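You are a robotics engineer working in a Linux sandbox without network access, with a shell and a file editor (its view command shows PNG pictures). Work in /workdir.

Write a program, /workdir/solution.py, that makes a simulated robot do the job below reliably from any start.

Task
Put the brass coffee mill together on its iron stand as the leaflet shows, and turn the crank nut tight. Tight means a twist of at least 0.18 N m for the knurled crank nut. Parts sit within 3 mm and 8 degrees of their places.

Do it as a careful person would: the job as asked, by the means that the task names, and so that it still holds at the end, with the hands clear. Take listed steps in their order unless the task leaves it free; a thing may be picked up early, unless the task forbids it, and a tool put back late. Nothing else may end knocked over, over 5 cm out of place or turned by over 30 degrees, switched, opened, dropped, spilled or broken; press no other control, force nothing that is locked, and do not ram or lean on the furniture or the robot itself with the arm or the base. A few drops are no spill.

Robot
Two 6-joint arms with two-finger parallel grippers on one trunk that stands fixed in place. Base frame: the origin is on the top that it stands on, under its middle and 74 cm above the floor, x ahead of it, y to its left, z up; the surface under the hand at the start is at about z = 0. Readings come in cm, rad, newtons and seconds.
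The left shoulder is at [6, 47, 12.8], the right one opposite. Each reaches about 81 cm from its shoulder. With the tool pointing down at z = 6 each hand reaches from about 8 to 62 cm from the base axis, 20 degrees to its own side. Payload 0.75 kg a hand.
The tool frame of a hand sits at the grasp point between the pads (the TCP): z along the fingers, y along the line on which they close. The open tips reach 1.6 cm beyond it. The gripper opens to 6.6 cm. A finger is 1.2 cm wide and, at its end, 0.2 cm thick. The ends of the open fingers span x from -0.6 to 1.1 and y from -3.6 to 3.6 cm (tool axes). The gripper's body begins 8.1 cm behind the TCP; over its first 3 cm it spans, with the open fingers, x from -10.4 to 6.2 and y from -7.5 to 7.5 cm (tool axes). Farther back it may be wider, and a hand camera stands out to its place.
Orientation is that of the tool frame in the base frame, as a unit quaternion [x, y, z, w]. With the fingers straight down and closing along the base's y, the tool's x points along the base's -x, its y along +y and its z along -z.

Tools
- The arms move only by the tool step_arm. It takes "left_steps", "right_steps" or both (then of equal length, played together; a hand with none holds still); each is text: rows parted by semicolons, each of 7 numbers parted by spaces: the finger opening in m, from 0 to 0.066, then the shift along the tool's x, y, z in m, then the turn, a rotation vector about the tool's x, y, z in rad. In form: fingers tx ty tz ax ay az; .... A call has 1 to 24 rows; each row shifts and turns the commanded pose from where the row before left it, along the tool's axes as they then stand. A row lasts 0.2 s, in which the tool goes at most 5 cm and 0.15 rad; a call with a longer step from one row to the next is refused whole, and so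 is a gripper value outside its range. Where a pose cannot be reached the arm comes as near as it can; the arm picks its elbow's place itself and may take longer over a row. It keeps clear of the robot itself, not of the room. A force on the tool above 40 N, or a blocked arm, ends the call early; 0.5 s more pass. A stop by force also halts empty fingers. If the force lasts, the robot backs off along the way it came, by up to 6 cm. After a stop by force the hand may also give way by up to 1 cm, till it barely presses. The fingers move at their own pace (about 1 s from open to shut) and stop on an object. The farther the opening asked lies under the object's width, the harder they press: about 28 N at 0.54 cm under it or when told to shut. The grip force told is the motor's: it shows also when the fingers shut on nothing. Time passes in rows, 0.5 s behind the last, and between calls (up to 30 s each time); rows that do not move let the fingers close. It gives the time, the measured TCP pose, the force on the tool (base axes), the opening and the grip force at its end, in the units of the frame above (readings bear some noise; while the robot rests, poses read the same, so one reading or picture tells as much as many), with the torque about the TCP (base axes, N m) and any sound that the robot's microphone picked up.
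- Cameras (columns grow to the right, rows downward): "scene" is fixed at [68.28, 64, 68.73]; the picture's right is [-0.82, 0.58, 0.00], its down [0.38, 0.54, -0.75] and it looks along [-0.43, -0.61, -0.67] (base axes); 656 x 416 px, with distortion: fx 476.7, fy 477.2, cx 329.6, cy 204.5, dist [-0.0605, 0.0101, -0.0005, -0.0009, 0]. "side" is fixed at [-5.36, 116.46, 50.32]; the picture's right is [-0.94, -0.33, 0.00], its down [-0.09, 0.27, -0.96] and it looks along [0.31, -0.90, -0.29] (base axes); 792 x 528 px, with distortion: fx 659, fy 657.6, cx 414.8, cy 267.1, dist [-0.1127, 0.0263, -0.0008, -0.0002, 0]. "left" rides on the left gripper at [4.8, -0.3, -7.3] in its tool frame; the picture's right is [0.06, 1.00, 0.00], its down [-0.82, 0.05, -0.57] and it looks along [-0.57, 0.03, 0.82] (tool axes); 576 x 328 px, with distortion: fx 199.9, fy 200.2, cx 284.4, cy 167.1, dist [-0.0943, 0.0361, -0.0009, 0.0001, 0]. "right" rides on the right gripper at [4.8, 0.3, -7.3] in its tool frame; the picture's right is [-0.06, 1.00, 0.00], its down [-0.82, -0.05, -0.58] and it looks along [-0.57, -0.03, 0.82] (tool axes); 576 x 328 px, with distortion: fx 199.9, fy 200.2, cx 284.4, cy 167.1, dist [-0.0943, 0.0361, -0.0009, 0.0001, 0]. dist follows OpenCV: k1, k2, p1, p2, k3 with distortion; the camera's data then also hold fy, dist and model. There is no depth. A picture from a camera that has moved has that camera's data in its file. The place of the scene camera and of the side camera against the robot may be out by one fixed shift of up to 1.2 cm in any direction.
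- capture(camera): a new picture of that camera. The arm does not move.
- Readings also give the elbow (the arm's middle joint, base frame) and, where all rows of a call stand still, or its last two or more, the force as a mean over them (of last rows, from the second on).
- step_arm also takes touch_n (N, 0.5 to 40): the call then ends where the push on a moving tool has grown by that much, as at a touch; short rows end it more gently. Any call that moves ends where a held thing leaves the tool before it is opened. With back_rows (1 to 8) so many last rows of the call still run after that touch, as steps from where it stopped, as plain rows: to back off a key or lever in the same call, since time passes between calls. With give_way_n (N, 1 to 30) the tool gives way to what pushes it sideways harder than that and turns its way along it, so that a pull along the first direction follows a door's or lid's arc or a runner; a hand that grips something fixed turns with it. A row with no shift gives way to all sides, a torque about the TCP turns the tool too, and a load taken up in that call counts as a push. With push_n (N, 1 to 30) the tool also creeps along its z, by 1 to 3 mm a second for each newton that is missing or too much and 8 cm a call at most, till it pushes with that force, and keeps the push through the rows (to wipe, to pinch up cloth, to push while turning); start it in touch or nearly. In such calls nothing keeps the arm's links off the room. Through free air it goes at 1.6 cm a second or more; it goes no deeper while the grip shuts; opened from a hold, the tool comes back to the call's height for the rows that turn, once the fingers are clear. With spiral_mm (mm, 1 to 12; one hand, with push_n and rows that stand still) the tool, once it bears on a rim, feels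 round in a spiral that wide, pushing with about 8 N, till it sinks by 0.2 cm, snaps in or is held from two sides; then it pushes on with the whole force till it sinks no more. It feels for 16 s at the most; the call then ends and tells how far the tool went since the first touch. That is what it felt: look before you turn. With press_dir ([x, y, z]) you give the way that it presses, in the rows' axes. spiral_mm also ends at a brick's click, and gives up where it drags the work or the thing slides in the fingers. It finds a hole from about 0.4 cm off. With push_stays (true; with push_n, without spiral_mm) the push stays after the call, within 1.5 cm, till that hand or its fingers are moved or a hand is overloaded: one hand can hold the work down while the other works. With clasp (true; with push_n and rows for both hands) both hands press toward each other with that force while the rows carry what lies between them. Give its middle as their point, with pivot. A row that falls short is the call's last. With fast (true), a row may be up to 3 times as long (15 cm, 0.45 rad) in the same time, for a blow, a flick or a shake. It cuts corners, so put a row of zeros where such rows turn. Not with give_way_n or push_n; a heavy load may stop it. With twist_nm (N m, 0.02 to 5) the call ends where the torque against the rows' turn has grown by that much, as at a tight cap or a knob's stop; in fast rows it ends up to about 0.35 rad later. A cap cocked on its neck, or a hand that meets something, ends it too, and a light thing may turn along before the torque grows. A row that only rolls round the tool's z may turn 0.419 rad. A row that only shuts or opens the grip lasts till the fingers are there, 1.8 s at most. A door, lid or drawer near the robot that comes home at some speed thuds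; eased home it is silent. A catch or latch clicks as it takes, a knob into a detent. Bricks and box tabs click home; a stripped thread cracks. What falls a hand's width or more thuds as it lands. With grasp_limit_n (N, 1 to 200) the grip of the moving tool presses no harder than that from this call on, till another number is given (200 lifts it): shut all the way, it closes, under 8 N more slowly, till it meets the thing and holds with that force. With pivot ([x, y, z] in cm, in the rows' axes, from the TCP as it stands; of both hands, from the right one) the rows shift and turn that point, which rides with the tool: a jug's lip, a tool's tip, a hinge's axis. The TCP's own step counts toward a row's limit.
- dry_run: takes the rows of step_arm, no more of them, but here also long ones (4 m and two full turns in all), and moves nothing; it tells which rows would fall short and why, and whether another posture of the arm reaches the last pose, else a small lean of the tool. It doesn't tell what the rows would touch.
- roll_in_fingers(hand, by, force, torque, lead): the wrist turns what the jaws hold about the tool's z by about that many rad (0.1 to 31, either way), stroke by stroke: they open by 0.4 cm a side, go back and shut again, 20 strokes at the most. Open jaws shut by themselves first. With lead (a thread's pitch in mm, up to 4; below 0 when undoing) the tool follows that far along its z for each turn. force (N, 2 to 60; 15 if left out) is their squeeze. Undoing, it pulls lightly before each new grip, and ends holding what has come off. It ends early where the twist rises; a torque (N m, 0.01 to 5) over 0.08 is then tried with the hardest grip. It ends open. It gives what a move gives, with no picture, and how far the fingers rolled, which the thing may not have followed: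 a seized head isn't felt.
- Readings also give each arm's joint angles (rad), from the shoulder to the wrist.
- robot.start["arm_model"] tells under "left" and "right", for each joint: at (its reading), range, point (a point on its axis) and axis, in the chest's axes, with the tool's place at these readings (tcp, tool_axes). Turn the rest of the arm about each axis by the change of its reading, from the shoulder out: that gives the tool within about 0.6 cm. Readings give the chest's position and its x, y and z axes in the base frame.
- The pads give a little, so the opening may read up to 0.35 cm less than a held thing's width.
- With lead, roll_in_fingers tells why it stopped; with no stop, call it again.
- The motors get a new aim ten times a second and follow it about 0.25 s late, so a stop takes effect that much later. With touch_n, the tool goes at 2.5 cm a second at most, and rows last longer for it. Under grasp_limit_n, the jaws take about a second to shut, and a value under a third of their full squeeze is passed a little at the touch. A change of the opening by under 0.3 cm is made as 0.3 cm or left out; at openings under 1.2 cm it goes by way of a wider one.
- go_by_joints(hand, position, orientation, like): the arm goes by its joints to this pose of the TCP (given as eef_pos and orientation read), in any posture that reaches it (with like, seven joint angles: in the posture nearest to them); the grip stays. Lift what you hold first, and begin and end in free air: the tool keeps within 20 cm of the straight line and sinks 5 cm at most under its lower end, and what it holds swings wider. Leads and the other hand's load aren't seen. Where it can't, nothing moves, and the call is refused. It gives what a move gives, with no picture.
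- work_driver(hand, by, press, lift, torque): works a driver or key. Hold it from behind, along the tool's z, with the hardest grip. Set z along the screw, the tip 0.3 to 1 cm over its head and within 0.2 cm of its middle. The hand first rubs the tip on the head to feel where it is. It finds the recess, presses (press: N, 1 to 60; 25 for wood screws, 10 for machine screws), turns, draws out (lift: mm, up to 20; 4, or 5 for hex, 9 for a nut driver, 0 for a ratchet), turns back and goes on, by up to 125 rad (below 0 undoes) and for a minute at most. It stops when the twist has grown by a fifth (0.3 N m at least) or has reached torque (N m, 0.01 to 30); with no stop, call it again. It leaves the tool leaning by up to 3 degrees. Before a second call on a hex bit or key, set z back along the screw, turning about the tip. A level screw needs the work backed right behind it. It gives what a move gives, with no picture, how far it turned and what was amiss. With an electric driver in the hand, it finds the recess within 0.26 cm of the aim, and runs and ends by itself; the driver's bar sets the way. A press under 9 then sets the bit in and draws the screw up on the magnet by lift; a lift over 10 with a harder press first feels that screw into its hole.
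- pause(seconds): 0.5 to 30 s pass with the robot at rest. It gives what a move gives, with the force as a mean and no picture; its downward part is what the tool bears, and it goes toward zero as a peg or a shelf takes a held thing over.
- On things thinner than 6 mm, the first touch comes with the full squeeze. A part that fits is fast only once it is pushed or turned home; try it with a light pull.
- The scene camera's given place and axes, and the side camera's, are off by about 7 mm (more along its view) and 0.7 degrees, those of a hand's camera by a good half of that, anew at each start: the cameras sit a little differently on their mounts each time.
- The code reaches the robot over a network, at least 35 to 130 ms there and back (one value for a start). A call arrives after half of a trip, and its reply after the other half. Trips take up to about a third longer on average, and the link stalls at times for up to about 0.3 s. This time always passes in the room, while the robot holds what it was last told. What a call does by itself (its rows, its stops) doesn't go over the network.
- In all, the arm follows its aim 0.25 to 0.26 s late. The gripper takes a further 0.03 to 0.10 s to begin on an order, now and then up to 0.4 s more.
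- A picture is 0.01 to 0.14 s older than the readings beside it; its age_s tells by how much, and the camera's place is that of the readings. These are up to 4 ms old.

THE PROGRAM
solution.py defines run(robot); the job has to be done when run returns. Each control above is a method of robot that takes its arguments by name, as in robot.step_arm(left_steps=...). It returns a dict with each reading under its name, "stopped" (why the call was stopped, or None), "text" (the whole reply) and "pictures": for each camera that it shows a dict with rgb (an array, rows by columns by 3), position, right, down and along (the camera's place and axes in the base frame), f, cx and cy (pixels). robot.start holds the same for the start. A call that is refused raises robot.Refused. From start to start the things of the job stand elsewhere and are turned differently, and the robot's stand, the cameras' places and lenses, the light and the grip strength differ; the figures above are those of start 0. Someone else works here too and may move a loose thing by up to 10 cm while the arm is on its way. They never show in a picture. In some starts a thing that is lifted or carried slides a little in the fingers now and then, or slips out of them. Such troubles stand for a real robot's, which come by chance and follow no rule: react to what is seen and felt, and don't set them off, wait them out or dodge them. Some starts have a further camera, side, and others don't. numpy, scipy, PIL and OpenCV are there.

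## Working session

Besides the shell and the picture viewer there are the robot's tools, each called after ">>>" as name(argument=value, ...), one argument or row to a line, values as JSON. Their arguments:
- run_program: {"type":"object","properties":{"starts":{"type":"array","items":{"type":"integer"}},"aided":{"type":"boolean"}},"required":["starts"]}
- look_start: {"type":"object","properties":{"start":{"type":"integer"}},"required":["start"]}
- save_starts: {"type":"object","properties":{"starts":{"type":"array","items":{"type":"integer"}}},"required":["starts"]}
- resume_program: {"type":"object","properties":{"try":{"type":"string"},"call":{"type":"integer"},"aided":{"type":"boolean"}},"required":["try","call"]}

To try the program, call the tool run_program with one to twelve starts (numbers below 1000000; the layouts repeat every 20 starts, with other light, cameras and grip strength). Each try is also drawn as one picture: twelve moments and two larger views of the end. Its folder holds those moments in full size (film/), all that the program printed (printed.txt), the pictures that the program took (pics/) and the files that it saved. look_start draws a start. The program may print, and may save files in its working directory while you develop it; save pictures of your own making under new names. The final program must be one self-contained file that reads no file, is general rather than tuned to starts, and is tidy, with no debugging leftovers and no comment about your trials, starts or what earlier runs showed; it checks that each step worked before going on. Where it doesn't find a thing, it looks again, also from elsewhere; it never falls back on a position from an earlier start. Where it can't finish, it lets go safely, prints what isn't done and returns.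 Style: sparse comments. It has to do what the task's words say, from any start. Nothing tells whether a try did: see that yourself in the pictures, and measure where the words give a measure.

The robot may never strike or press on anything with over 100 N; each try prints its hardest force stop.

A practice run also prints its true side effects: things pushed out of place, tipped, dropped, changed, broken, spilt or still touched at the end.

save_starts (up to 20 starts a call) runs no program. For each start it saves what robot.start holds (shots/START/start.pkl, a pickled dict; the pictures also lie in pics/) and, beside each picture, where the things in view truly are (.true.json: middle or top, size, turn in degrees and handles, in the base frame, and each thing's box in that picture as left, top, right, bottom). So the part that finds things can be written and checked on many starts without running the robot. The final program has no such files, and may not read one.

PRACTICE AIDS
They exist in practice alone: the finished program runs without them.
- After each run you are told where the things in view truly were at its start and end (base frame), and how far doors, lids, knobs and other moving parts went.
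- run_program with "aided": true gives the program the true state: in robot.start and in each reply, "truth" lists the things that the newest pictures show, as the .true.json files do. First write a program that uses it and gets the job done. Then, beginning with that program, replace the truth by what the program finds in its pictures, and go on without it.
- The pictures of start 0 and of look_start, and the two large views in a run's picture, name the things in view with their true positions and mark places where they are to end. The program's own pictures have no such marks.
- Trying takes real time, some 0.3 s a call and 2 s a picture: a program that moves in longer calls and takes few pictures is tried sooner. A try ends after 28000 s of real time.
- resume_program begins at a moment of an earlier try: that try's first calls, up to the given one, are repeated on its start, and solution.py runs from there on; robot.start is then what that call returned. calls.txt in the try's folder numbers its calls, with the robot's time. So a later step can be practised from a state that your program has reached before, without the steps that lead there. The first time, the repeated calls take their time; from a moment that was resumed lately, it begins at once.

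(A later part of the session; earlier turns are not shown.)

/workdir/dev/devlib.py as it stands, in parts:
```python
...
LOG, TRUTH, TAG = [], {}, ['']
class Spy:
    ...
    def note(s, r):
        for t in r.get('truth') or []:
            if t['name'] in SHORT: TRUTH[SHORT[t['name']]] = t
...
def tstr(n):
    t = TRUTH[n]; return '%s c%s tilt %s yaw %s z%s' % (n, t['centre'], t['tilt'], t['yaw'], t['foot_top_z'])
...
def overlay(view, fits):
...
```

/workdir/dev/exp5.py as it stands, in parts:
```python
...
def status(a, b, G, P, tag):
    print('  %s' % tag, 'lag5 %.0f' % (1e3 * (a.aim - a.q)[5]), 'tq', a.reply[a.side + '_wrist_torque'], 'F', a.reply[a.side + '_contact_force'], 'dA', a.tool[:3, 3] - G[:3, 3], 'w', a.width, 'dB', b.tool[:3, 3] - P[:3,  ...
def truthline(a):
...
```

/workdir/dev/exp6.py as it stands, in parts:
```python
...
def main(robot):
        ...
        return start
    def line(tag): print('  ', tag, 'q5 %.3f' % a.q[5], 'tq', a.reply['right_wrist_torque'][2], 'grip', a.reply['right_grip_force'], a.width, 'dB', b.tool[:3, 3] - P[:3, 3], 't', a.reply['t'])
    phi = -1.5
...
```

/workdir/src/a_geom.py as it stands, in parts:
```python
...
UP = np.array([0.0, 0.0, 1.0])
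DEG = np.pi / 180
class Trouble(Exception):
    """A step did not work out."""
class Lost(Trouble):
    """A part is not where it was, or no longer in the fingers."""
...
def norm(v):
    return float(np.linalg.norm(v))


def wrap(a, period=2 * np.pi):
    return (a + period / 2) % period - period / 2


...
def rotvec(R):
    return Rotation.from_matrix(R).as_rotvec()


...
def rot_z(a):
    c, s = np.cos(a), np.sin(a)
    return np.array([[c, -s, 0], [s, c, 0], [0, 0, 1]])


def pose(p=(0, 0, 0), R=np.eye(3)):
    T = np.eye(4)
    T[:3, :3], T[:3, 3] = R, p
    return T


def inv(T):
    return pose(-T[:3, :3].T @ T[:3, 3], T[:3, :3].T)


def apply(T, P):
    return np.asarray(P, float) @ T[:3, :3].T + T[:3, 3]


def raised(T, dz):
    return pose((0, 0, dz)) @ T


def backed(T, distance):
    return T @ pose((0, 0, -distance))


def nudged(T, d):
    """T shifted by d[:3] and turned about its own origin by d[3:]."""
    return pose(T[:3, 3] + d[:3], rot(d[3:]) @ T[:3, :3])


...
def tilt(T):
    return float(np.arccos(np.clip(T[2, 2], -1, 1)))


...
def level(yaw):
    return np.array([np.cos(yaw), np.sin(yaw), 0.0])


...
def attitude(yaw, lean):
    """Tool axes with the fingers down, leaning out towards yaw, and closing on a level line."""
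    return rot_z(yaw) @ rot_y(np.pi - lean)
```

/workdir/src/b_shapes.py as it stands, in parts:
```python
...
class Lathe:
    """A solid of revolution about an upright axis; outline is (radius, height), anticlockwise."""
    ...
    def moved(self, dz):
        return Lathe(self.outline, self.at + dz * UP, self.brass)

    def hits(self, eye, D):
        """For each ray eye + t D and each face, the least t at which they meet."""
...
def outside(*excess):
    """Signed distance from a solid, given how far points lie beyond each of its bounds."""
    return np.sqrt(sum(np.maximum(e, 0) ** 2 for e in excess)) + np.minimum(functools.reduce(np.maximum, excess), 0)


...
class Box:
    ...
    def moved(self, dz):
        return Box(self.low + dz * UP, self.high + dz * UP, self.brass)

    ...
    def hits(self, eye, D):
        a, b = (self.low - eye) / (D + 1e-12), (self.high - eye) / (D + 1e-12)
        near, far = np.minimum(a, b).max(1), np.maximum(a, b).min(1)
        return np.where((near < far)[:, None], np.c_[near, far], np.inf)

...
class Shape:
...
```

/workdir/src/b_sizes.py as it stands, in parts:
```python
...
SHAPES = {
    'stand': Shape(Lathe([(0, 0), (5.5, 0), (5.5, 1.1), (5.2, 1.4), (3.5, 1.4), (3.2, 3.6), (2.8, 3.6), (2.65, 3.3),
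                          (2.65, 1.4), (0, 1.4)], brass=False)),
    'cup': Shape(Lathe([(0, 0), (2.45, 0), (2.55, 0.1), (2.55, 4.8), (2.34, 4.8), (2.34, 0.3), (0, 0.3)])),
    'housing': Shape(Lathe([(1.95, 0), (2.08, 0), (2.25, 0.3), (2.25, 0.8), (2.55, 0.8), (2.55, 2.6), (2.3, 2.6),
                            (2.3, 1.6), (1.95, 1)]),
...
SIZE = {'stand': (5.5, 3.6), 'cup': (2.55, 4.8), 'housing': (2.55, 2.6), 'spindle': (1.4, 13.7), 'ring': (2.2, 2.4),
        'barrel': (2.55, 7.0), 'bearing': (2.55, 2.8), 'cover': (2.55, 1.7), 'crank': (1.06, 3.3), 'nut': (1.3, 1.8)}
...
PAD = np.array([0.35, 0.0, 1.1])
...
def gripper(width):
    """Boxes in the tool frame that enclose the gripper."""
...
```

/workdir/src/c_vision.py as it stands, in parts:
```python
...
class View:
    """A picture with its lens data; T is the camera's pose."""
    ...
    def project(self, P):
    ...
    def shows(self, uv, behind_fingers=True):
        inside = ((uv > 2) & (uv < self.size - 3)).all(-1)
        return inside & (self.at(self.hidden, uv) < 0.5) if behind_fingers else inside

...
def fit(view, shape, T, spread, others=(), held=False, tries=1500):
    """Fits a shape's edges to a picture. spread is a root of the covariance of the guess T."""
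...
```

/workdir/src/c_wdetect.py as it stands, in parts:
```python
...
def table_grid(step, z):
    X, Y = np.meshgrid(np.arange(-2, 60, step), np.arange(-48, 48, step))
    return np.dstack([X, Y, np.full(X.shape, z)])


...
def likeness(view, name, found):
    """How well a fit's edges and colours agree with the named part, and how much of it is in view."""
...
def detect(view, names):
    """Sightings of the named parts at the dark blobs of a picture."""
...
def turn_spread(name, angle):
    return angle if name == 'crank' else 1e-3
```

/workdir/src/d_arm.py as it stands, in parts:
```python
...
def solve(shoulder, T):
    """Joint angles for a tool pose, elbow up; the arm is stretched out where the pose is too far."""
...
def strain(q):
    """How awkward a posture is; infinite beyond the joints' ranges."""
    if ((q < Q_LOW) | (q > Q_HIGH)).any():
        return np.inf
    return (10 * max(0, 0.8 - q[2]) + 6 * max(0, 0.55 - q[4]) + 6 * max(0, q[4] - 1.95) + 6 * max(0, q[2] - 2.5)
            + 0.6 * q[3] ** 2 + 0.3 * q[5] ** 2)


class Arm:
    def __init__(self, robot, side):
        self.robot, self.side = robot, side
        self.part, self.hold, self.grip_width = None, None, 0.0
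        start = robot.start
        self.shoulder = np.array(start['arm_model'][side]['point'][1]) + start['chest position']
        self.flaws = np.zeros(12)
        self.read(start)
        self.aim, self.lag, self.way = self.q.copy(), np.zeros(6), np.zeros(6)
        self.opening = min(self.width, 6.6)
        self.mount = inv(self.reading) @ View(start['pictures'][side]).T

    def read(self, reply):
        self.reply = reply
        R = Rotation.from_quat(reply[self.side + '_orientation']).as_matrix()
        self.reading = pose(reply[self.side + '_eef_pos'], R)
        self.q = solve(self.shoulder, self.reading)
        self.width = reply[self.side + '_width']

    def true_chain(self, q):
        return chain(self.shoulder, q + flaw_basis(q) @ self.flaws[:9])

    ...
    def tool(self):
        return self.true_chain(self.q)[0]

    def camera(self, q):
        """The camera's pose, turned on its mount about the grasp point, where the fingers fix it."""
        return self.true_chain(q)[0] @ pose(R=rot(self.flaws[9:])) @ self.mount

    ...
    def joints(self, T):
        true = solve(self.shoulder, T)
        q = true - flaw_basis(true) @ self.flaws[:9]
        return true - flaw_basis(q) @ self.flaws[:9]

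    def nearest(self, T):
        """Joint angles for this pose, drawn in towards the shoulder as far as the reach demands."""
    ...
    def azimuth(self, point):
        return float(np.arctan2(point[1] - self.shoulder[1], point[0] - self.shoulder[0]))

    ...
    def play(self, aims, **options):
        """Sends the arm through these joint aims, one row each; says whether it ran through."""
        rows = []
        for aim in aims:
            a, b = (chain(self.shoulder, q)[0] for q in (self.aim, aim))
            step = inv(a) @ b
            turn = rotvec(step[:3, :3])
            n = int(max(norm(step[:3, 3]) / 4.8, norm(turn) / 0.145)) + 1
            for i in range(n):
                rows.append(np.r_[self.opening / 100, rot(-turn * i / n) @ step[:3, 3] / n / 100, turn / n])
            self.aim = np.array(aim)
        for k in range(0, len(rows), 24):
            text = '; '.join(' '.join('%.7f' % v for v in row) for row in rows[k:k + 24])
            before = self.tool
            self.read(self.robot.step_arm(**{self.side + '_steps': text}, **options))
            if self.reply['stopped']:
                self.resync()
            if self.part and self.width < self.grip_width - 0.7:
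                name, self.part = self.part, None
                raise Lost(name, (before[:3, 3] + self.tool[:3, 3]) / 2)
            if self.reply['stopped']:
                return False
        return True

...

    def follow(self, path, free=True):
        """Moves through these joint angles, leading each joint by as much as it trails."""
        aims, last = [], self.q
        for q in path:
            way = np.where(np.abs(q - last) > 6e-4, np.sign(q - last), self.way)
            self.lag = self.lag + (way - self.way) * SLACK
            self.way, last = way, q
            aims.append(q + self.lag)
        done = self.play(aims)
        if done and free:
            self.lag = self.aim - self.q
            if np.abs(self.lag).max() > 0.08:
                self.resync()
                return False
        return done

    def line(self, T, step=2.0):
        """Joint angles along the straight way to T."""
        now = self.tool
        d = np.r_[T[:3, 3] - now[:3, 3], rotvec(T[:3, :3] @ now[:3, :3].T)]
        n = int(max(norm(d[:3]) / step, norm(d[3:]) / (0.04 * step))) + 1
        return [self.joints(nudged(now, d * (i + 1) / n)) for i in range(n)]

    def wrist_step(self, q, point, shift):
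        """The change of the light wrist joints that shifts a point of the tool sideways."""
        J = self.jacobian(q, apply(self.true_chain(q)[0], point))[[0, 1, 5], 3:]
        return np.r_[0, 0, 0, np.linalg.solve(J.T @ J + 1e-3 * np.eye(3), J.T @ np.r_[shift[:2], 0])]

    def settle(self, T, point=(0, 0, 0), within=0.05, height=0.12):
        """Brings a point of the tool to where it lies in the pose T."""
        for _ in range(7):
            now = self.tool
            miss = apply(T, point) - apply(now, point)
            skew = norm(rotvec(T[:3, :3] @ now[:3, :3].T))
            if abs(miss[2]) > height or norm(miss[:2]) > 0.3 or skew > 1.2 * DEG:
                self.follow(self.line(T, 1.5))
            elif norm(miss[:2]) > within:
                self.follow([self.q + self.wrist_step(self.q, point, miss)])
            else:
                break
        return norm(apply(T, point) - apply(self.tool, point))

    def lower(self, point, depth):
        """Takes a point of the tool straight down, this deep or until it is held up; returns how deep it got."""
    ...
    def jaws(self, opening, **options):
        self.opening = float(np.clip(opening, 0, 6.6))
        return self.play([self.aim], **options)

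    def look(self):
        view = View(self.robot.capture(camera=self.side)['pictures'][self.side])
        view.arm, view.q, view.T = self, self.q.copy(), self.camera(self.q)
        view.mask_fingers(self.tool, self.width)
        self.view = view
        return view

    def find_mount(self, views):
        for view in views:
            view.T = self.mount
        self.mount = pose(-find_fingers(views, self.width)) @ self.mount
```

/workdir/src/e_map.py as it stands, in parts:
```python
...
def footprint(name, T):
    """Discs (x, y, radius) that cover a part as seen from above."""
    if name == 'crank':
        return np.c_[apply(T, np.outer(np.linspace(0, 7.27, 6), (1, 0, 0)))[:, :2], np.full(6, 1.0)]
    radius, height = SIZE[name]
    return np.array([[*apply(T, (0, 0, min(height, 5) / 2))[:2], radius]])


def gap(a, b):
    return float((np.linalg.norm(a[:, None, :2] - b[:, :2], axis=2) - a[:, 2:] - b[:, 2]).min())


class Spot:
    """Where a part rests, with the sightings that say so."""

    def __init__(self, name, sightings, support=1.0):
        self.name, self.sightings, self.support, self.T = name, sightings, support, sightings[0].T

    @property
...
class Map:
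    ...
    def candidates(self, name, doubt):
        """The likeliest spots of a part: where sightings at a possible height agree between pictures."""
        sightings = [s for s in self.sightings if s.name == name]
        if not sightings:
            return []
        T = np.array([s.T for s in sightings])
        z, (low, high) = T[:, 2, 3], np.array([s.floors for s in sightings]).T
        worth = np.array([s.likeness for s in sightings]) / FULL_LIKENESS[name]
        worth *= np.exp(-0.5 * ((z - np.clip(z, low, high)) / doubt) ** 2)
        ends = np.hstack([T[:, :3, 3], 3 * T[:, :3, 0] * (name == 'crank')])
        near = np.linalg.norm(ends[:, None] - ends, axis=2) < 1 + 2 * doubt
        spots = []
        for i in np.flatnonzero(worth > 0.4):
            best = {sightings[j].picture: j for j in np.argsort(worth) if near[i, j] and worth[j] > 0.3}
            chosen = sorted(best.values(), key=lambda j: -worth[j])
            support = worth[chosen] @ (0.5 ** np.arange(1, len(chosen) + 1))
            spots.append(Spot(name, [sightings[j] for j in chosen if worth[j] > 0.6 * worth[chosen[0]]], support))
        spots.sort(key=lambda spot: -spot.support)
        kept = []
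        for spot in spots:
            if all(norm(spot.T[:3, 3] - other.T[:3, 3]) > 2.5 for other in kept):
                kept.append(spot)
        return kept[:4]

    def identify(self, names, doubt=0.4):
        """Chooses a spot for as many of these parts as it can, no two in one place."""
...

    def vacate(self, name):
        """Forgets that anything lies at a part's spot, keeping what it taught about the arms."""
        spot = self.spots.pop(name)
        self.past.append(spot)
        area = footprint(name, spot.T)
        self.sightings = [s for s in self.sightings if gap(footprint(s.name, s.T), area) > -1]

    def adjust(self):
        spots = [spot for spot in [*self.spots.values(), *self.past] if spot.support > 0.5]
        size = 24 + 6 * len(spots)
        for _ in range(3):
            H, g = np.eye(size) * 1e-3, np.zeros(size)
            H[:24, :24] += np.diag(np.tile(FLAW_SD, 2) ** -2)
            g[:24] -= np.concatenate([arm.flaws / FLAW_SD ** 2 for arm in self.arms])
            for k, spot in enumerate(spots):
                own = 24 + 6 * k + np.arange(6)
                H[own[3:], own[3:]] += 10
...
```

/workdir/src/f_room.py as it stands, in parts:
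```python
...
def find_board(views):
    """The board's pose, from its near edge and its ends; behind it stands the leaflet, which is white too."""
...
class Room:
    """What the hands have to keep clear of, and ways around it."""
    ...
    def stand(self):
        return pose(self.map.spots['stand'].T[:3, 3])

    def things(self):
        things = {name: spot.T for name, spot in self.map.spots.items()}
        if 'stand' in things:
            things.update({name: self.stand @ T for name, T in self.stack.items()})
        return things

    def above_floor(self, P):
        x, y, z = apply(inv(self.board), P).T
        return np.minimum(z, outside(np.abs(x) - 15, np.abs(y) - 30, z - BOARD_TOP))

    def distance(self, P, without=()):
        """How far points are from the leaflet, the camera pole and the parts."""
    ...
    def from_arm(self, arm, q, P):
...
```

```bash
cd /workdir && python3 - <<'EOF'
p='src/d_arm.py'; s=open(p).read()
s=s.replace('''        self.mount = inv(self.reading) @ View(start['pictures'][side]).T
''','''        self.view = View(start['pictures'][side])
        self.mount = self.given_mount = inv(self.reading) @ self.view.T
''')
s=s.replace('''        view.arm, view.q, view.T = self, self.q.copy(), self.camera(self.q)
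''','''        q = solve(self.shoulder, view.T @ inv(self.given_mount))
        self.q, self.lag = q, self.lag + self.q - q
        view.arm, view.q, view.T = self, q.copy(), self.camera(q)
''')
open(p,'w').write(s)

p='src/e_map.py'; s=open(p).read()
s=s.replace('''    def vacate(self, name):''','''    def support(self, name):
        return self.spots[name].support if name in self.spots else 0.0

    def vacate(self, name):''')
s=s.replace('''        spot = self.spots.pop(name)
        self.past.append(spot)
        area = footprint(name, spot.T)
        self.sightings = [s for s in self.sightings if gap(footprint(s.name, s.T), area) > -1]
''','''        if name in self.spots:
            spot = self.spots.pop(name)
            self.past.append(spot)
            area = footprint(name, spot.T)
            self.sightings = [s for s in self.sightings if gap(footprint(s.name, s.T), area) > -1]
''')
s=s.replace("if spot.support > 0.5]","if spot.support > 0.5 and spot.sightings]")
s=s.replace('''    def __init__(self, name, sightings, support=1.0):
        self.name, self.sightings, self.support, self.T = name, sightings, support, sightings[0].T
''','''    def __init__(self, name, T, sightings=(), support=1.0):
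        self.name, self.T, self.sightings, self.support = name, T, sightings, support
''')
s=s.replace('''            spots.append(Spot(name, [sightings[j] for j in chosen if worth[j] > 0.6 * worth[chosen[0]]], support))
''','''            good = [sightings[j] for j in chosen if worth[j] > 0.6 * worth[chosen[0]]]
            spots.append(Spot(name, good[0].T, good, support))
''')
open(p,'w').write(s)
EOF
cat > src/g_gauge.py <<'EOF'
# ---------------------------------------------------------------- gauging a fit

def best_fit(view, shape, T, spread, good=0.5, **options):
    """Fits a shape, and tries again more widely while the fit is poor."""
    found = fit(view, shape, T, np.array(spread), **options)
    for wider in (1.0, 2.0, 3.0):
        if found.score < good:
            again = fit(view, shape, T, np.array(spread) * wider, **options)
            found = again if again.score > found.score + 0.02 * wider else found
    return found


def spread_of(name, shift, lean, rise=None):
    return [shift, shift, shift if rise is None else rise, lean, lean, turn_spread(name, lean)]


def about(T, point):
    """Takes a small motion about a point to the same motion about the origin of T."""
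    A = np.eye(6)
    A[:3, 3:] = np.cross(np.eye(3), point - T[:3, 3])
    return A


def motion(A, B, point):
    """The small motion about a point that takes pose A to pose B."""
    w = rotvec(B[:3, :3] @ A[:3, :3].T)
    return np.r_[B[:3, 3] - A[:3, 3] + np.cross(w, point - A[:3, 3]), w]


def tower_shape(stack):
    return Shape(*[solid.moved(T[2, 3]) for name, T in stack.items() if name != 'crank'
                   for solid in SHAPES[name].solids])


class Gauge:
    """Measures a part against the one it goes onto, with the cameras of both hands.

    One camera is sure across its view and unsure along it, so the two make up for each other."""

    def __init__(self, room, arm, name):
        self.room, self.arm, self.name = room, arm, name
        self.towers = {eye: room.stand for eye in room.arms}
        self.doubt, self.score = 0.5, 0.0

    def fits(self, eye, part, mate):
        """The tower, the mate and the part in one camera's picture."""
        view, stack, arm = eye.look(), self.room.stack, self.arm
        shift = pose(self.towers[eye][:3, 3] - self.towers[arm][:3, 3])
        hand = [] if eye is arm else [(arm.shape, shift @ arm.tool)]
        tower = best_fit(view, tower_shape(stack), self.towers[eye], spread_of('stand', self.doubt, 0.01, 0.25), 0.42,
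                         others=hand + [(SHAPES[self.name], shift @ part)])
        if tower.score > 0.36:
            self.towers[eye] = tower.T
        high = (0, 0, part[2, 3] - self.towers[arm][2, 3])
        part = pose(apply(self.towers[eye], high) - apply(self.towers[arm], high)) @ part if hand else part
        places = {name: self.towers[eye] @ T for name, T in stack.items()}
        around = [(SHAPES[name], T) for name, T in places.items() if name != mate and abs(T[2, 3] - part[2, 3]) < 9]
        own = best_fit(view, SHAPES[self.name], part, spread_of(self.name, 0.2 if hand else 0.12, 0.04), 0.42,
                       others=hand + around + [(SHAPES[mate], places[mate])], held=bool(eye.part))
        under = fit(view, SHAPES[mate], places[mate], np.array(spread_of(mate, 0.07, 0.02)),
                    others=hand + around + [(SHAPES[self.name], own.T)])
        overlay(view, [tower, under, own])  # DEV
        return view, (tower, under, own)

    def __call__(self, part, mate, height):
        """The part's pose, and the point on the mate's axis at this height over the stand's foot."""
        stack, pictures = self.room.stack, []
        for eye in (self.arm, self.room.other(self.arm)):
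            pictures.append(self.fits(eye, part, mate))
            if eye is self.arm and pictures[0][1][2].score > 0.4:
                part = pictures[0][1][2].T
        scores = np.array([[found.score for found in fits] for _, fits in pictures])
        if scores[:, 0].max() < 0.36:
            raise Lost('stand', self.room.stand[:3, 3])
        self.doubt, self.score = 0.25, scores[:, 2].max()
        tower = self.towers[self.arm]
        poses, point = [tower, tower @ stack[mate], part], apply(tower, (0, 0, height))
        select = np.eye(24).reshape(4, 6, 24)
        play = (0.25, 0.03) if mate == 'spindle' and 'bearing' not in stack else (0.12, 0.015)
        priors = [(select[0], np.r_[0, 0, 0, np.cross(tower[:3, 2], UP)], [0.6] * 3 + [0.012] * 3),
                  (select[1] - select[0], np.zeros(6), spread_of(mate, play[0], play[1] * (1 + 3 * (mate == 'crank')), 0.1)),
                  (select[2], np.zeros(6), spread_of(self.name, 0.4, 0.1)),
                  (select[3], np.zeros(6), [1.0] * 3 + [0.012] * 3)]
        seen = []
        for second, (view, fits) in enumerate(pictures):
            ray = point - view.T[:3, 3]
            noise = np.diag([0.025] * 3 + [0.006] * 3) ** 2
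            noise[:3, :3] += 0.012 ** 2 * np.outer(ray, ray)
            for k, found in enumerate(fits):
                if found.score > 0.33:
                    A = about(found.T, point)
                    W = np.linalg.inv(np.linalg.inv(A.T @ found.info @ A / 3 + 1e-4 * np.eye(6)) + noise)
                    seen.append((select[k] + second * select[3], motion(poses[k], found.T, point), W))
        x, trust = np.zeros(24), np.ones(len(seen))
        for _ in range(4):
            terms = [(J, z, np.diag(np.array(sd) ** -2.0)) for J, z, sd in priors]
            terms += [(J, z, W * t) for (J, z, W), t in zip(seen, trust)]
            x = np.linalg.solve(sum(J.T @ W @ J for J, _, W in terms), sum(J.T @ W @ z for J, z, W in terms))
            trust = [1 / (1 + (z - J @ x) @ W @ (z - J @ x) / 12) for J, z, W in seen]
        self.tower, under, part = (nudged(T, about(T, point) @ d) for T, d in zip(poses, x.reshape(4, 6)))
        target = apply(under, (0, 0, height - stack[mate][2, 3]))
        if mate != 'stand':
            now = inv(self.tower) @ under
            stack[mate] = pose([*now[:2, 3], stack[mate][2, 3]], now[:3, :3])
        if self.arm.part:
            self.arm.hold = inv(self.arm.tool) @ part
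        note_gauge(self, part, mate, target, height, scores, trust)  # DEV
        return part, target


EOF
cat > src/h_job.py <<'EOF'
# ---------------------------------------------------------------- the job

class Step:
    """How a part is held and where it goes; heights are those of its foot over the stand's.

    gates lists what it has to be threaded onto: the mate, the height at which they meet, and the aim's allowance."""

    def __init__(self, seat, gates, grip_height, leans, width):
        self.seat, self.gates, self.grip_height, self.leans, self.width = seat, gates, grip_height, leans, width
        self.opening = min(6.6, width + 2.0)
        self.hover = gates[0][1] + 2.5


TIP = 19.3
STEPS = {
    'cup': Step(1.4, [('stand', 3.6, 0.2)], 3.4, (20, 10, 30, 40), 5.1),
    'housing': Step(5.4, [('cup', 6.2, 0.2)], 1.75, (20, 10, 30, 40), 5.1),
    'spindle': Step(5.6, [('housing', 6.6, 0.15)], 5.5, (32, 40), 1.0),
    'ring': Step(7.0, [('spindle', TIP, 0.5), ('housing', 8.0, 0.15)], 1.9, (32, 40), 4.4),
    'barrel': Step(8.0, [('spindle', TIP, 0.6), ('ring', 9.4, 0.15)], 5.3, (25, 15, 35, 45), 5.1),
    'bearing': Step(14.4, [('spindle', TIP, 0.15), ('barrel', 15.0, 0.15)], 2.15, (20, 10, 30, 40), 1.8),
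    'cover': Step(15.4, [('spindle', TIP, 0.35), ('bearing', 17.2, 0.15)], 0.0, (15, 5, 25, 35), 5.1),
    'crank': Step(17.6, [('spindle', TIP, 0.1), ('spindle', 18.45, 0.25)], 0.0, (15, 5, 25, 35), 2.1),
    'nut': Step(19.0, [('crank', TIP, 0.1)], 0.85, (10, 0, 20, 30), 2.6),
}
SURE = 0.6
TWIST = 0.25  # N m, with some to spare over the 0.18 that is asked


def grip_pose(name, yaw, lean):
    """The tool's pose in a part's frame, with the fingertips clear of what the part stands on."""
    height = max(STEPS[name].grip_height, 0.12 + 0.5 * np.cos(lean) + 0.55 * np.sin(lean))
    return pose(height * UP, attitude(yaw, lean)) @ pose(-PAD)


def facing(R):
    """The way that a tool with these axes leans out."""
    return np.arctan2(R[1, 1], R[0, 1]) - np.pi / 2


class Job:
    def __init__(self, robot):
        self.arms = [Arm(robot, 'left'), Arm(robot, 'right')]
        self.room = Room(self.arms)
        self.map, self.stack = self.room.map, self.room.stack
        self.views, self.square, self.tight = [], 0.0, False

    # ------------------------------------------------------------ finding things

    @property
    def loose(self):
        return [name for name in SHAPES if name not in self.stack and all(arm.part != name for arm in self.arms)]

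    def at_side(self, arm, x, y, z, lean):
        return arm.over(np.array([x, y * np.sign(arm.shoulder[1]), z]), lean)

    def park(self, arm):
        self.room.go(arm, self.at_side(arm, 20, 36, 26, 0))

    def survey(self):
        for arm in self.arms:
            arm.opening = 6.6
            arm.follow(arm.line(self.at_side(arm, 20, 36, 24, -10), 3))
        for arm in self.arms:
            views = []
            for place in ((20, 36, 22, -10), (34, 28, 22, -10), (28, 12, 22, 0), (14, 20, 22, -5), (24, 22, 21, 22)):
                arm.follow(arm.line(self.at_side(arm, *place), 3))
                views.append(arm.look())
            arm.find_mount(views)
            arm.follow(arm.line(self.at_side(arm, 20, 38, 26, 0), 3))
            self.views += views
        for view in self.views:
            self.map.sightings += detect(view, list(SHAPES))
        for names, doubt in ((['stand'], 2.5), (['stand'], 1.0), (SHAPES, 1.0), (SHAPES, 0.6), (SHAPES, 0.4), (SHAPES, 0.4)):
            self.map.identify(list(names), doubt)
        for view in self.views:
            view.T = view.arm.camera(view.q)
        self.room.board = find_board(self.views)
        note_map(self)  # DEV
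        self.search(list(SHAPES), self.views)

    def view_worth(self, view, P):
        """How well a picture shows each of these points: near, aslant, and not behind a tall part."""
        eye = view.T[:3, 3]
        far = np.linalg.norm(P - eye, axis=1)
        slant = np.arccos((eye[2] - P[:, 2]) / far) / DEG
        worth = view.shows(view.project(P)) * np.minimum(1, (24 / far) ** 2) * np.interp(slant, (5, 25, 52, 62), (0.2, 1, 1, 0))
        for name, T in self.room.things().items():
            if name in self.stack or name == 'barrel':
                radius, height = SIZE[name]
                block = Box(T[:3, 3] - (radius, radius, 0), T[:3, 3] + (radius, radius, height))
                worth *= (block.hits(eye, P - eye)[:, 0] > 1) | (block.distance(P) < 0)
        return worth

    def search(self, names, views=(), near=None):
        """Looks from further places until these parts are found for sure."""
        views, grid = list(views), table_grid(3, 2.5).reshape(-1, 3)
        x, y, _ = apply(inv(self.room.board), grid).T
        likely = np.exp(-np.maximum(outside(np.abs(x) - 15, np.abs(y) - 30), 0) / 6) * (x < 17)
        if near is not None:
            likely = likely * 0.1 + np.exp(-(np.linalg.norm(grid - near, axis=1) / 13) ** 2) * (x < 17)
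        for _ in range(12):
            doubtful = [name for name in names if self.map.support(name) < SURE]
            if not doubtful:
                return
            weak = [apply(self.map.spots[name].T, UP) for name in doubtful if name in self.map.spots]
            P = np.vstack([grid, *weak])
            interest = likely * np.exp(-2 * sum(self.view_worth(view, grid) for view in views))
            interest = np.r_[interest / interest.sum() * (1 if len(weak) < len(doubtful) else 0.4), [0.5] * len(weak)]
            arm = self.go_and_see(P, interest, views)
            views.append(arm.look())
            self.map.sightings += detect(views[-1], ['stand'] + self.loose)
            self.map.identify(['stand'] + self.loose)
            note_map(self, doubtful)  # DEV

    def go_and_see(self, P, interest, views):
        options = []
        for arm in [arm for arm in self.arms if not arm.part]:
            view = copy.copy(arm.view)
            for x, y, z, turn in itertools.product(range(4, 45, 8), range(-36, 37, 8), (15, 22), (-50, 0, 50)):
                T = arm.over(np.array([x, y, z]), 5, turn)
                q = arm.joints(T)
                if strain(q) < 2:
                    view.T = arm.camera(q)
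                    fresh = min([1] + [norm(view.T[:3, 3] - old.T[:3, 3]) / 12 for old in views])
                    options.append((self.view_worth(view, P) @ interest * fresh, arm, q))
        for _, arm, q in sorted(options, key=lambda option: -option[0]):
            skin, other = arm.skin(q), self.room.other(arm)
            apart = self.room.from_arm(other, other.q, skin).min()
            if self.room.distance(skin).min() > 4 and (apart > 5 or not other.part):
                if apart < 15 and not other.part:
                    self.park(other)
                arm.opening = 6.6
                self.room.go(arm, arm.true_chain(q)[0])
                return arm
        raise Trouble('no place to look from')

    # ------------------------------------------------------------ planning

    def holding(self, arm, name, hold, foot, turn=0.0):
        """The tool's pose that holds a part upright at this point, the crank in line with the spindle's square."""
        yaw = arm.azimuth(foot) - facing(hold[:3, :3].T)
        if name == 'crank':
            yaw += wrap(self.square - yaw, np.pi / 2) + turn
        return pose(foot, rot_z(yaw)) @ inv(hold)

    def postures(self, arm, name, hold):
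        """The arm's joint angles as it takes a part down to its seat."""
        heights = np.linspace(STEPS[name].hover, STEPS[name].seat, 3)
        return [arm.joints(self.holding(arm, name, hold, apply(self.room.stand, h * UP))) for h in heights]

    def grip_cost(self, arm, name, G):
        path = [arm.joints(backed(G, d)) for d in (0, 3, 6)]
        cost = (strain(path[0]) + strain(path[2])) / 2
        if cost < np.inf:
            P = np.vstack([apply(backed(G, d), gripper(STEPS[name].opening).skin) for d in (0, 3, 6)])
            room = self.room.distance(P, [name]).min()
            cost += 1.5 * max(0, 2.2 - room) ** 2 + 40 * max(0, 0.4 - room)
            cost += 30 * max(0, 0.05 - self.room.above_floor(P).min())
        return cost

    def choose_grip(self, name, T):
        """The best arm and grip for a part that lies at T, and whether that arm can also put it on."""
        options = []
        for arm, (k, lean) in itertools.product(self.arms, enumerate(STEPS[name].leans)):
            lean_cost = abs(lean - STEPS[name].leans[0]) / 15
            for yaw in np.arange(0, 360, 180 if name == 'crank' else 15):
                grip = grip_pose(name, yaw * DEG, lean * DEG)
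                if yaw == 0 or name == 'crank':
                    placing = min(30, max(strain(q) for q in self.postures(arm, name, inv(grip))))
                options.append((self.grip_cost(arm, name, T @ grip) + placing + lean_cost, placing < 30, arm, grip))
        cost, direct, arm, grip = min(options, key=lambda option: option[0])
        note('grip', name, arm.side, 'lean %.0f' % (np.arccos(-grip[2, 2]) / DEG), 'cost %.1f' % cost, direct, arm.joints(T @ grip))  # DEV
        if cost == np.inf:
            raise Trouble('the %s is out of reach' % name)
        return arm, grip, direct

    def watch(self, eye, height, busy):
        """Sends the free hand to look at the tower, clear of these postures of the other; says whether it could."""
        arm, point, options = self.room.other(eye), apply(self.room.stand, height * UP), []
        across = facing(arm.true_chain(busy[-1])[0])
        for far, lean, turn, above in itertools.product((11.5, 14.5, 18), (35, 45, 55), range(-30, 31, 15), (3, 7)):
            yaw = eye.azimuth(point) + turn * DEG
            q = eye.joints(pose(point - far * level(yaw) + above * UP, attitude(yaw, lean * DEG)))
            cost = strain(q) + 0.15 * far + 1.5 * abs(np.cos(yaw - across)) + 0.1 * above + 0.02 * abs(lean - 45)
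            options.append((cost + min(1, 10 * norm(q - eye.q)), q))
        eye.opening = 6.6
        for cost, q in sorted(options, key=lambda option: option[0]):
            P = eye.skin(q)
            if (cost < np.inf and min(self.room.distance(P).min(), self.room.above_floor(P).min()) > MARGIN
                    and all(self.room.from_arm(arm, posture, P).min() > 4 for posture in [arm.q, *busy])):
                if norm(q - eye.q) > 0.06 or eye.width < 6:
                    self.room.go(eye, eye.true_chain(q)[0])
                return True
        return False

    # ------------------------------------------------------------ taking a part

    def sight(self, arm, name, T, shift, lean):
        view = arm.look()
        around = [(SHAPES[other], U) for other, U in self.room.things().items()
                  if other != name and norm(U[:3, 3] - T[:3, 3]) < 14]
        found = best_fit(view, SHAPES[name], T, spread_of(name, shift, lean, 0.6 * shift), 0.55, others=around)
        overlay(view, [found])  # DEV
        note('sight', name, found.T[:3, 3] - T[:3, 3], 'tilt %.0f score %.2f like %.2f' % (tilt(found.T) / DEG, found.score, likeness(view, name, found)))  # DEV
        if found.score < 0.42:
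            raise Lost(name, T[:3, 3])
        return found.T

    def take(self, name):
        """Picks a part up; returns the arm that holds it and whether that one reaches the tower."""
        self.search([name])
        if name not in self.map.spots:
            raise Trouble('the %s is nowhere to be seen' % name)
        spot, step = self.map.spots[name], STEPS[name]
        arm, grip, direct = self.choose_grip(name, spot.T)
        busy = [arm.joints(backed(spot.T @ grip, d)) for d in (0, 6)] + self.postures(arm, name, inv(grip))
        if not (direct and self.watch(self.room.other(arm), self.watch_height(name), busy)):
            self.park(self.room.other(arm))
        arm.opening = step.opening
        self.room.go(arm, backed(spot.T @ grip, 6))
        flat = spot.floor is not None or name == 'spindle'
        for shift, back in ((0.4, 2.0), (0.2, 0.0)):
            spot.T = self.sight(arm, name, spot.T, shift, 0.015 if flat else shift / 4)
            arm.settle(backed(spot.T @ grip, back), PAD, 0.08 + back / 10, 0.12 + back / 5)
        note_grasp(arm, name, spot.T @ grip)  # DEV
        arm.jaws(0)
        if abs(arm.width + 0.15 - step.width) > 0.45:
            self.let_go(arm, step.opening)
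            raise Lost(name, spot.T[:3, 3])
        self.map.vacate(name)
        arm.part, arm.hold, arm.grip_width = name, inv(arm.tool) @ spot.T, arm.width
        arm.follow([arm.nearest(raised(arm.tool, dz)) for dz in (0.8, 1.6, 2.5, 3.5)])
        view = arm.look()
        found = best_fit(view, SHAPES[name], arm.tool @ arm.hold, spread_of(name, 0.2, 0.05), held=True)
        overlay(view, [found])  # DEV
        note('held', name, arm.width, (inv(arm.tool) @ found.T - arm.hold)[:3, 3], 'tilt %.0f score %.2f' % (tilt(found.T) / DEG, found.score), tstr(name))  # DEV
        if found.score > 0.4:
            arm.hold = inv(arm.tool) @ found.T
        return arm, direct

    def let_go(self, arm, opening):
        arm.part = None
        arm.jaws(opening)
        arm.follow(arm.line(backed(arm.tool, 4), 1.0))

    # ------------------------------------------------------------ putting a part on

    def watch_height(self, name):
        return 8.0 if STEPS[name].seat < 10 else 18.0

    def align(self, gauge, mate, height, allowance, attempt):
        """Brings the held part over its mate, just above this height; returns its foot's height."""
        arm, name = gauge.arm, gauge.name
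        aside = level(2.4 * attempt) * 0.04 * attempt * (attempt > 1)
        turn = 7 * DEG * ((attempt + 1) // 2) * (-1) ** attempt
        for tries in range(8):
            part, target = gauge(arm.tool @ arm.hold, mate, height)
            miss = part[:3, 3] - target - aside
            over = np.clip(miss[2], 0.5, min(0.6 + norm(miss[:2]), 2.0))
            goal = self.holding(arm, name, arm.hold, target + aside + over * UP, turn)
            skew = norm(rotvec(goal[:3, :3] @ arm.tool[:3, :3].T))
            close = norm(miss[:2]) < allowance + 0.02 * tries and 0.15 < miss[2] < 0.7 + 3 * allowance
            if close and skew < (2.5 + 0.5 * tries) * DEG:
                arm.settle(pose(-miss * [1, 1, 0]) @ arm.tool, arm.hold[:3, 3], 0.04, 0.3)
                return height + miss[2]
            if strain(arm.joints(goal)) == np.inf:
                break
            arm.settle(goal, arm.hold[:3, 3], 0.05, 0.25)
        raise Trouble('the %s cannot be lined up' % name)

    def thread(self, gauge, gate, end, last):
        """Takes the held part through a gate and down to the height end."""
        arm, (mate, height, allowance) = gauge.arm, gate
        for attempt in range(8):
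            foot = self.align(gauge, mate, height, allowance, attempt)
            for _ in range(3):
                foot -= arm.lower(arm.hold[:3, 3], foot - end)
                note('lowered to %.2f of %.2f' % (foot, end), arm.reply[arm.side + '_contact_force'])  # DEV
                if foot < end + 0.25 and not last:
                    return
                part, target = gauge(arm.tool @ arm.hold, mate, height)
                miss = part[:3, 3] - target
                foot = height + miss[2]
                if foot < min(end + 0.3, height - 0.1) and norm(miss[:2]) < 0.25:
                    return
                if miss[2] > -0.3:
                    break
                arm.settle(self.holding(arm, gauge.name, arm.hold, target + miss[2] * UP), arm.hold[:3, 3], 0.05, 0.3)
        raise Trouble('the %s does not go on' % gauge.name)

    def put_on(self, arm):
        name, step = arm.part, STEPS[arm.part]
        hover = apply(self.room.stand, step.hover * UP)
        if norm((arm.tool @ arm.hold)[:2, 3] - hover[:2]) > 2:
            self.room.go(arm, self.holding(arm, name, arm.hold, hover - 4 * level(arm.azimuth(hover))))
        self.watch(self.room.other(arm), self.watch_height(name), self.postures(arm, name, arm.hold))
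        gauge = Gauge(self.room, arm, name)
        ends = [height + 0.6 for _, height, _ in step.gates[1:]] + [step.seat]
        for gate, end in zip(step.gates, ends):
            if gate is step.gates[-1] or (arm.tool @ arm.hold)[2, 3] - self.room.stand[2, 3] > gate[1] - 1:
                self.thread(gauge, gate, end, gate is step.gates[-1])
        part = arm.tool @ arm.hold
        self.let_go(arm, step.opening)
        part, seat = gauge(part, step.gates[-1][0], step.seat)
        if gauge.score < 0.35:
            raise Lost(name, seat)
        miss = part[:3, 3] - seat
        if norm(miss[:2]) > 0.35 or miss[2] > 0.4 or tilt(part) > (14 if name in ('crank', 'nut') else 6) * DEG:
            self.map.spots[name] = Spot(name, part)
            raise Trouble('the %s is not on its seat' % name)
        self.stack[name] = pose([*(inv(gauge.tower) @ part)[:2, 3], step.seat], part[:3, :3])

    def find_square(self, arm):
        """The turn of the spindle's square, from close pictures that one hand takes from three sides."""
        top, yaws = apply(self.room.stand, 17.6 * UP), np.arange(0, 90, 5) * DEG
        square = Shape(Box((-0.34, -0.34, 0), (0.34, 0.34, 0.85), brass=False))
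        thread = Lathe([(0, 0.85), (0.29, 0.85), (0.29, 1.55), (0.2, 1.7), (0, 1.7)], brass=False)
        crown = Shape(thread, SHAPES['bearing'].solids[1].moved(-3.2), SHAPES['cover'].solids[0].moved(-2.2))
        scores = np.zeros(len(yaws))
        for turn in (0, -28, 28):
            self.room.go(arm, arm.over(top + 2.5 * UP - level(arm.azimuth(top) + turn * DEG), 20, turn))
            view = arm.look()
            found = best_fit(view, crown, pose(top), spread_of('cover', 0.3, 0.01), others=[(Shape(Box((-.4, -.4, 0), (.4, .4, .85))), pose(top))])
            overlay(view, [found])  # DEV
            top = found.T[:3, 3] if found.score > 0.45 else top
            scores += [fit(view, square, pose(top, rot_z(yaw)), np.array([0.03, 0.03, 0.05, 0.003, 0.003, 0.02]),
                           others=[(Shape(thread), pose(top))], tries=300).score for yaw in yaws]
        scores = sum(weight * np.roll(scores, k) for k, weight in zip(range(-2, 3), (1, 2, 3, 2, 1)))
        self.square = yaws[scores.argmax()]
        note('square %.0f' % (self.square / DEG), (scores * 100 / 27).astype(int), tstr('spindle'))  # DEV

    def add(self, name):
        for attempt in range(7):
            try:
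                arm = next((arm for arm in self.arms if arm.part == name), None)
                if arm is None:
                    arm, direct = self.take(name)
                self.put_on(arm)
                if name == 'cover':
                    self.find_square(arm)
                return
            except Lost as lost:
                print(lost)
                self.map.vacate(lost.name)
                self.search([lost.name], near=lost.place)
            except Trouble as trouble:
                print(trouble)
        raise Trouble('the %s could not be put on' % name)

    # ------------------------------------------------------------ the nut

    def brace(self, post, arm):
        """Holds the shut fingers of one hand in the way of the crank's knob, so that the spindle cannot turn along."""
        axis, options = apply(self.room.stand, 19.4 * UP), []
        post.opening = 0.0
        for turn, lean in itertools.product((90, 75, 105, 60, 120, 45), (48, 55, 40)):
            way = arm.azimuth(axis) - np.sign(arm.shoulder[1]) * turn * DEG
            point = axis + 7.3 * level(way)
            T = post.over(point, lean, wrap(way + np.pi - post.azimuth(point)) / 2 / DEG) @ pose((-PAD[0], 0, 0))
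            room = min(self.room.distance(post.skin(post.joints(backed(T, d)))).min() for d in (0, 2, 4))
            options.append((strain(post.joints(T)) + abs(turn - 90) / 30 + abs(lean - 48) / 10 + 10 * max(0, 1.5 - room), T))
        T = min(options, key=lambda option: option[0])[1]
        self.room.go(post, backed(T, 4))
        post.settle(T, PAD, 0.2, 0.2)

    def sweep(self, arm, centre):
        """The lean of the hand on the nut and the yaws that it can pass there, clockwise."""
        post, sweeps = self.room.other(arm), []
        for lean in (0, 4, 8, 12, 16, 20, 25):
            yaws = [0.0]
            for step in (0.15, -0.15):
                yaw = 0.0
                while abs(yaw) < 2.15:
                    yaw += step
                    q = arm.joints(arm.over(centre, lean, yaw / DEG) @ pose(-PAD))
                    if strain(q) == np.inf or q[2] < 0.58 or self.room.from_arm(post, post.q, arm.skin(q)).min() < 3:
                        break
                    yaws.append(yaw)
            sweeps.append((min(np.ptp(yaws), 2.0) - lean / 25, lean, sorted(yaws, reverse=True)))
        return max(sweeps)[1:]

    def roll(self, arm, centre, lean, yaws):
        """Joint angles that turn the hand from the first of these yaws through the others, about its pads."""
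        steps = [arm.joints(backed(arm.over(centre, lean, yaw / DEG), PAD[2])) for yaw in yaws]
        path, pads = [arm.q + q - steps[0] for q in steps[1:]], apply(arm.tool, PAD)
        return [q + arm.wrist_step(q, PAD, pads - apply(arm.true_chain(q)[0], PAD)) for q in path]

    def grip_nut(self, arm, nut, lean, yaw, height):
        """Looks at the nut between the open fingers, centres them on it and shuts them; returns its pose."""
        view = arm.look()
        found = best_fit(view, SHAPES['nut'], nut, spread_of('nut', 0.2, 0.02, 0.15), held=True)
        overlay(view, [found])  # DEV
        if found.score < 0.38:
            raise Lost('nut', nut[:3, 3])
        centre = np.r_[apply(found.T, 0.7 * UP)[:2], height]
        arm.settle(arm.over(centre, lean, yaw / DEG) @ pose(-PAD), PAD, 0.06, 0.25, 3 * DEG)
        arm.jaws(0)
        note('nut', found.T[:3, 3], '%.2f' % found.score, apply(arm.tool, PAD) - centre, arm.width, tstr('nut'), 'crank', TRUTH.get('crank', {}).get('yaw'))  # DEV
        return pose(found.T[:3, 3])

    def tighten(self):
        nut = pose((self.room.stand @ self.stack['nut'])[:3, 3])
        arm = min(self.arms, key=lambda arm: norm(arm.shoulder - nut[:3, 3]))
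        self.brace(self.room.other(arm), arm)
        arm.opening = 3.8
        centre = nut[:3, 3] + 0.3 * UP
        lean, yaws = self.sweep(arm, centre)
        note('sweep', arm.side, lean, yaws[0], yaws[-1])  # DEV
        self.room.go(arm, backed(arm.over(centre, lean, yaws[0] / DEG) @ pose(-PAD), 3))
        nut = self.sight(arm, 'nut', nut, 0.4, 0.02)
        centre = nut[:3, 3] + 0.3 * UP
        arm.settle(arm.over(centre, lean, yaws[0] / DEG) @ pose(-PAD), PAD, 0.1, 0.15)
        total, stalls = 0.0, 0
        while total < 24 * np.pi:
            nut = self.grip_nut(arm, nut, lean, yaws[0], centre[2])
            start = facing(arm.tool)
            ran = arm.follow(self.roll(arm, centre, lean, yaws), twist_nm=TWIST)
            turned = (start - facing(arm.tool) + 0.5) % (2 * np.pi) - 0.5
            total += turned
            stalls = stalls + 1 if not ran and 'torque' in arm.reply['stopped'] and turned < 0.3 else 0
            note('stroke %.0f total %.0f' % (turned / DEG, total / DEG), arm.reply[arm.side + '_wrist_torque'][2], arm.width)  # DEV
            arm.jaws(3.8)
            if stalls == 2:
                self.tight = True
                break
            arm.follow(self.roll(arm, centre, lean, np.linspace(yaws[0] - turned, yaws[0], 2 + int(turned / 0.4))), fast=True)
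        self.let_go(arm, 4.6)

    def run(self):
        self.survey()
        for name in STEPS:
            checkpoint(self, name)  # DEV
            self.add(name)
        checkpoint(self, 'tighten')  # DEV
        self.tighten()
        checkpoint(self, 'end')  # DEV
        for arm in self.arms:
            self.park(arm)


def run(robot):
    job = Job(robot)
    try:
        job.run()
    except Trouble as trouble:
        print('Not done:', trouble)
EOF
python3 - <<'EOF'
p='/workdir/src/d_arm.py'; s=open(p).read()
s=s.replace("def follow(self, path, free=True):","def follow(self, path, **options):").replace("done = self.play(aims)\n        if done and free:","done = self.play(aims, **options)\n        if done:")
s=s.replace("def settle(self, T, point=(0, 0, 0), within=0.05, height=0.12):","def settle(self, T, point, within, height, askew=1.2 * DEG):").replace("skew > 1.2 * DEG:","skew > askew:")
s=s.replace('''            n = int(max(norm(step[:3, 3]) / 4.8, norm(turn) / 0.145)) + 1
''','''            n = int(max(norm(step[:3, 3]) / 4.8, norm(turn) / 0.145) / (3 if options.get('fast') else 1)) + 1
''')
open(p,'w').write(s)
EOF
```

```text
(no output)
```

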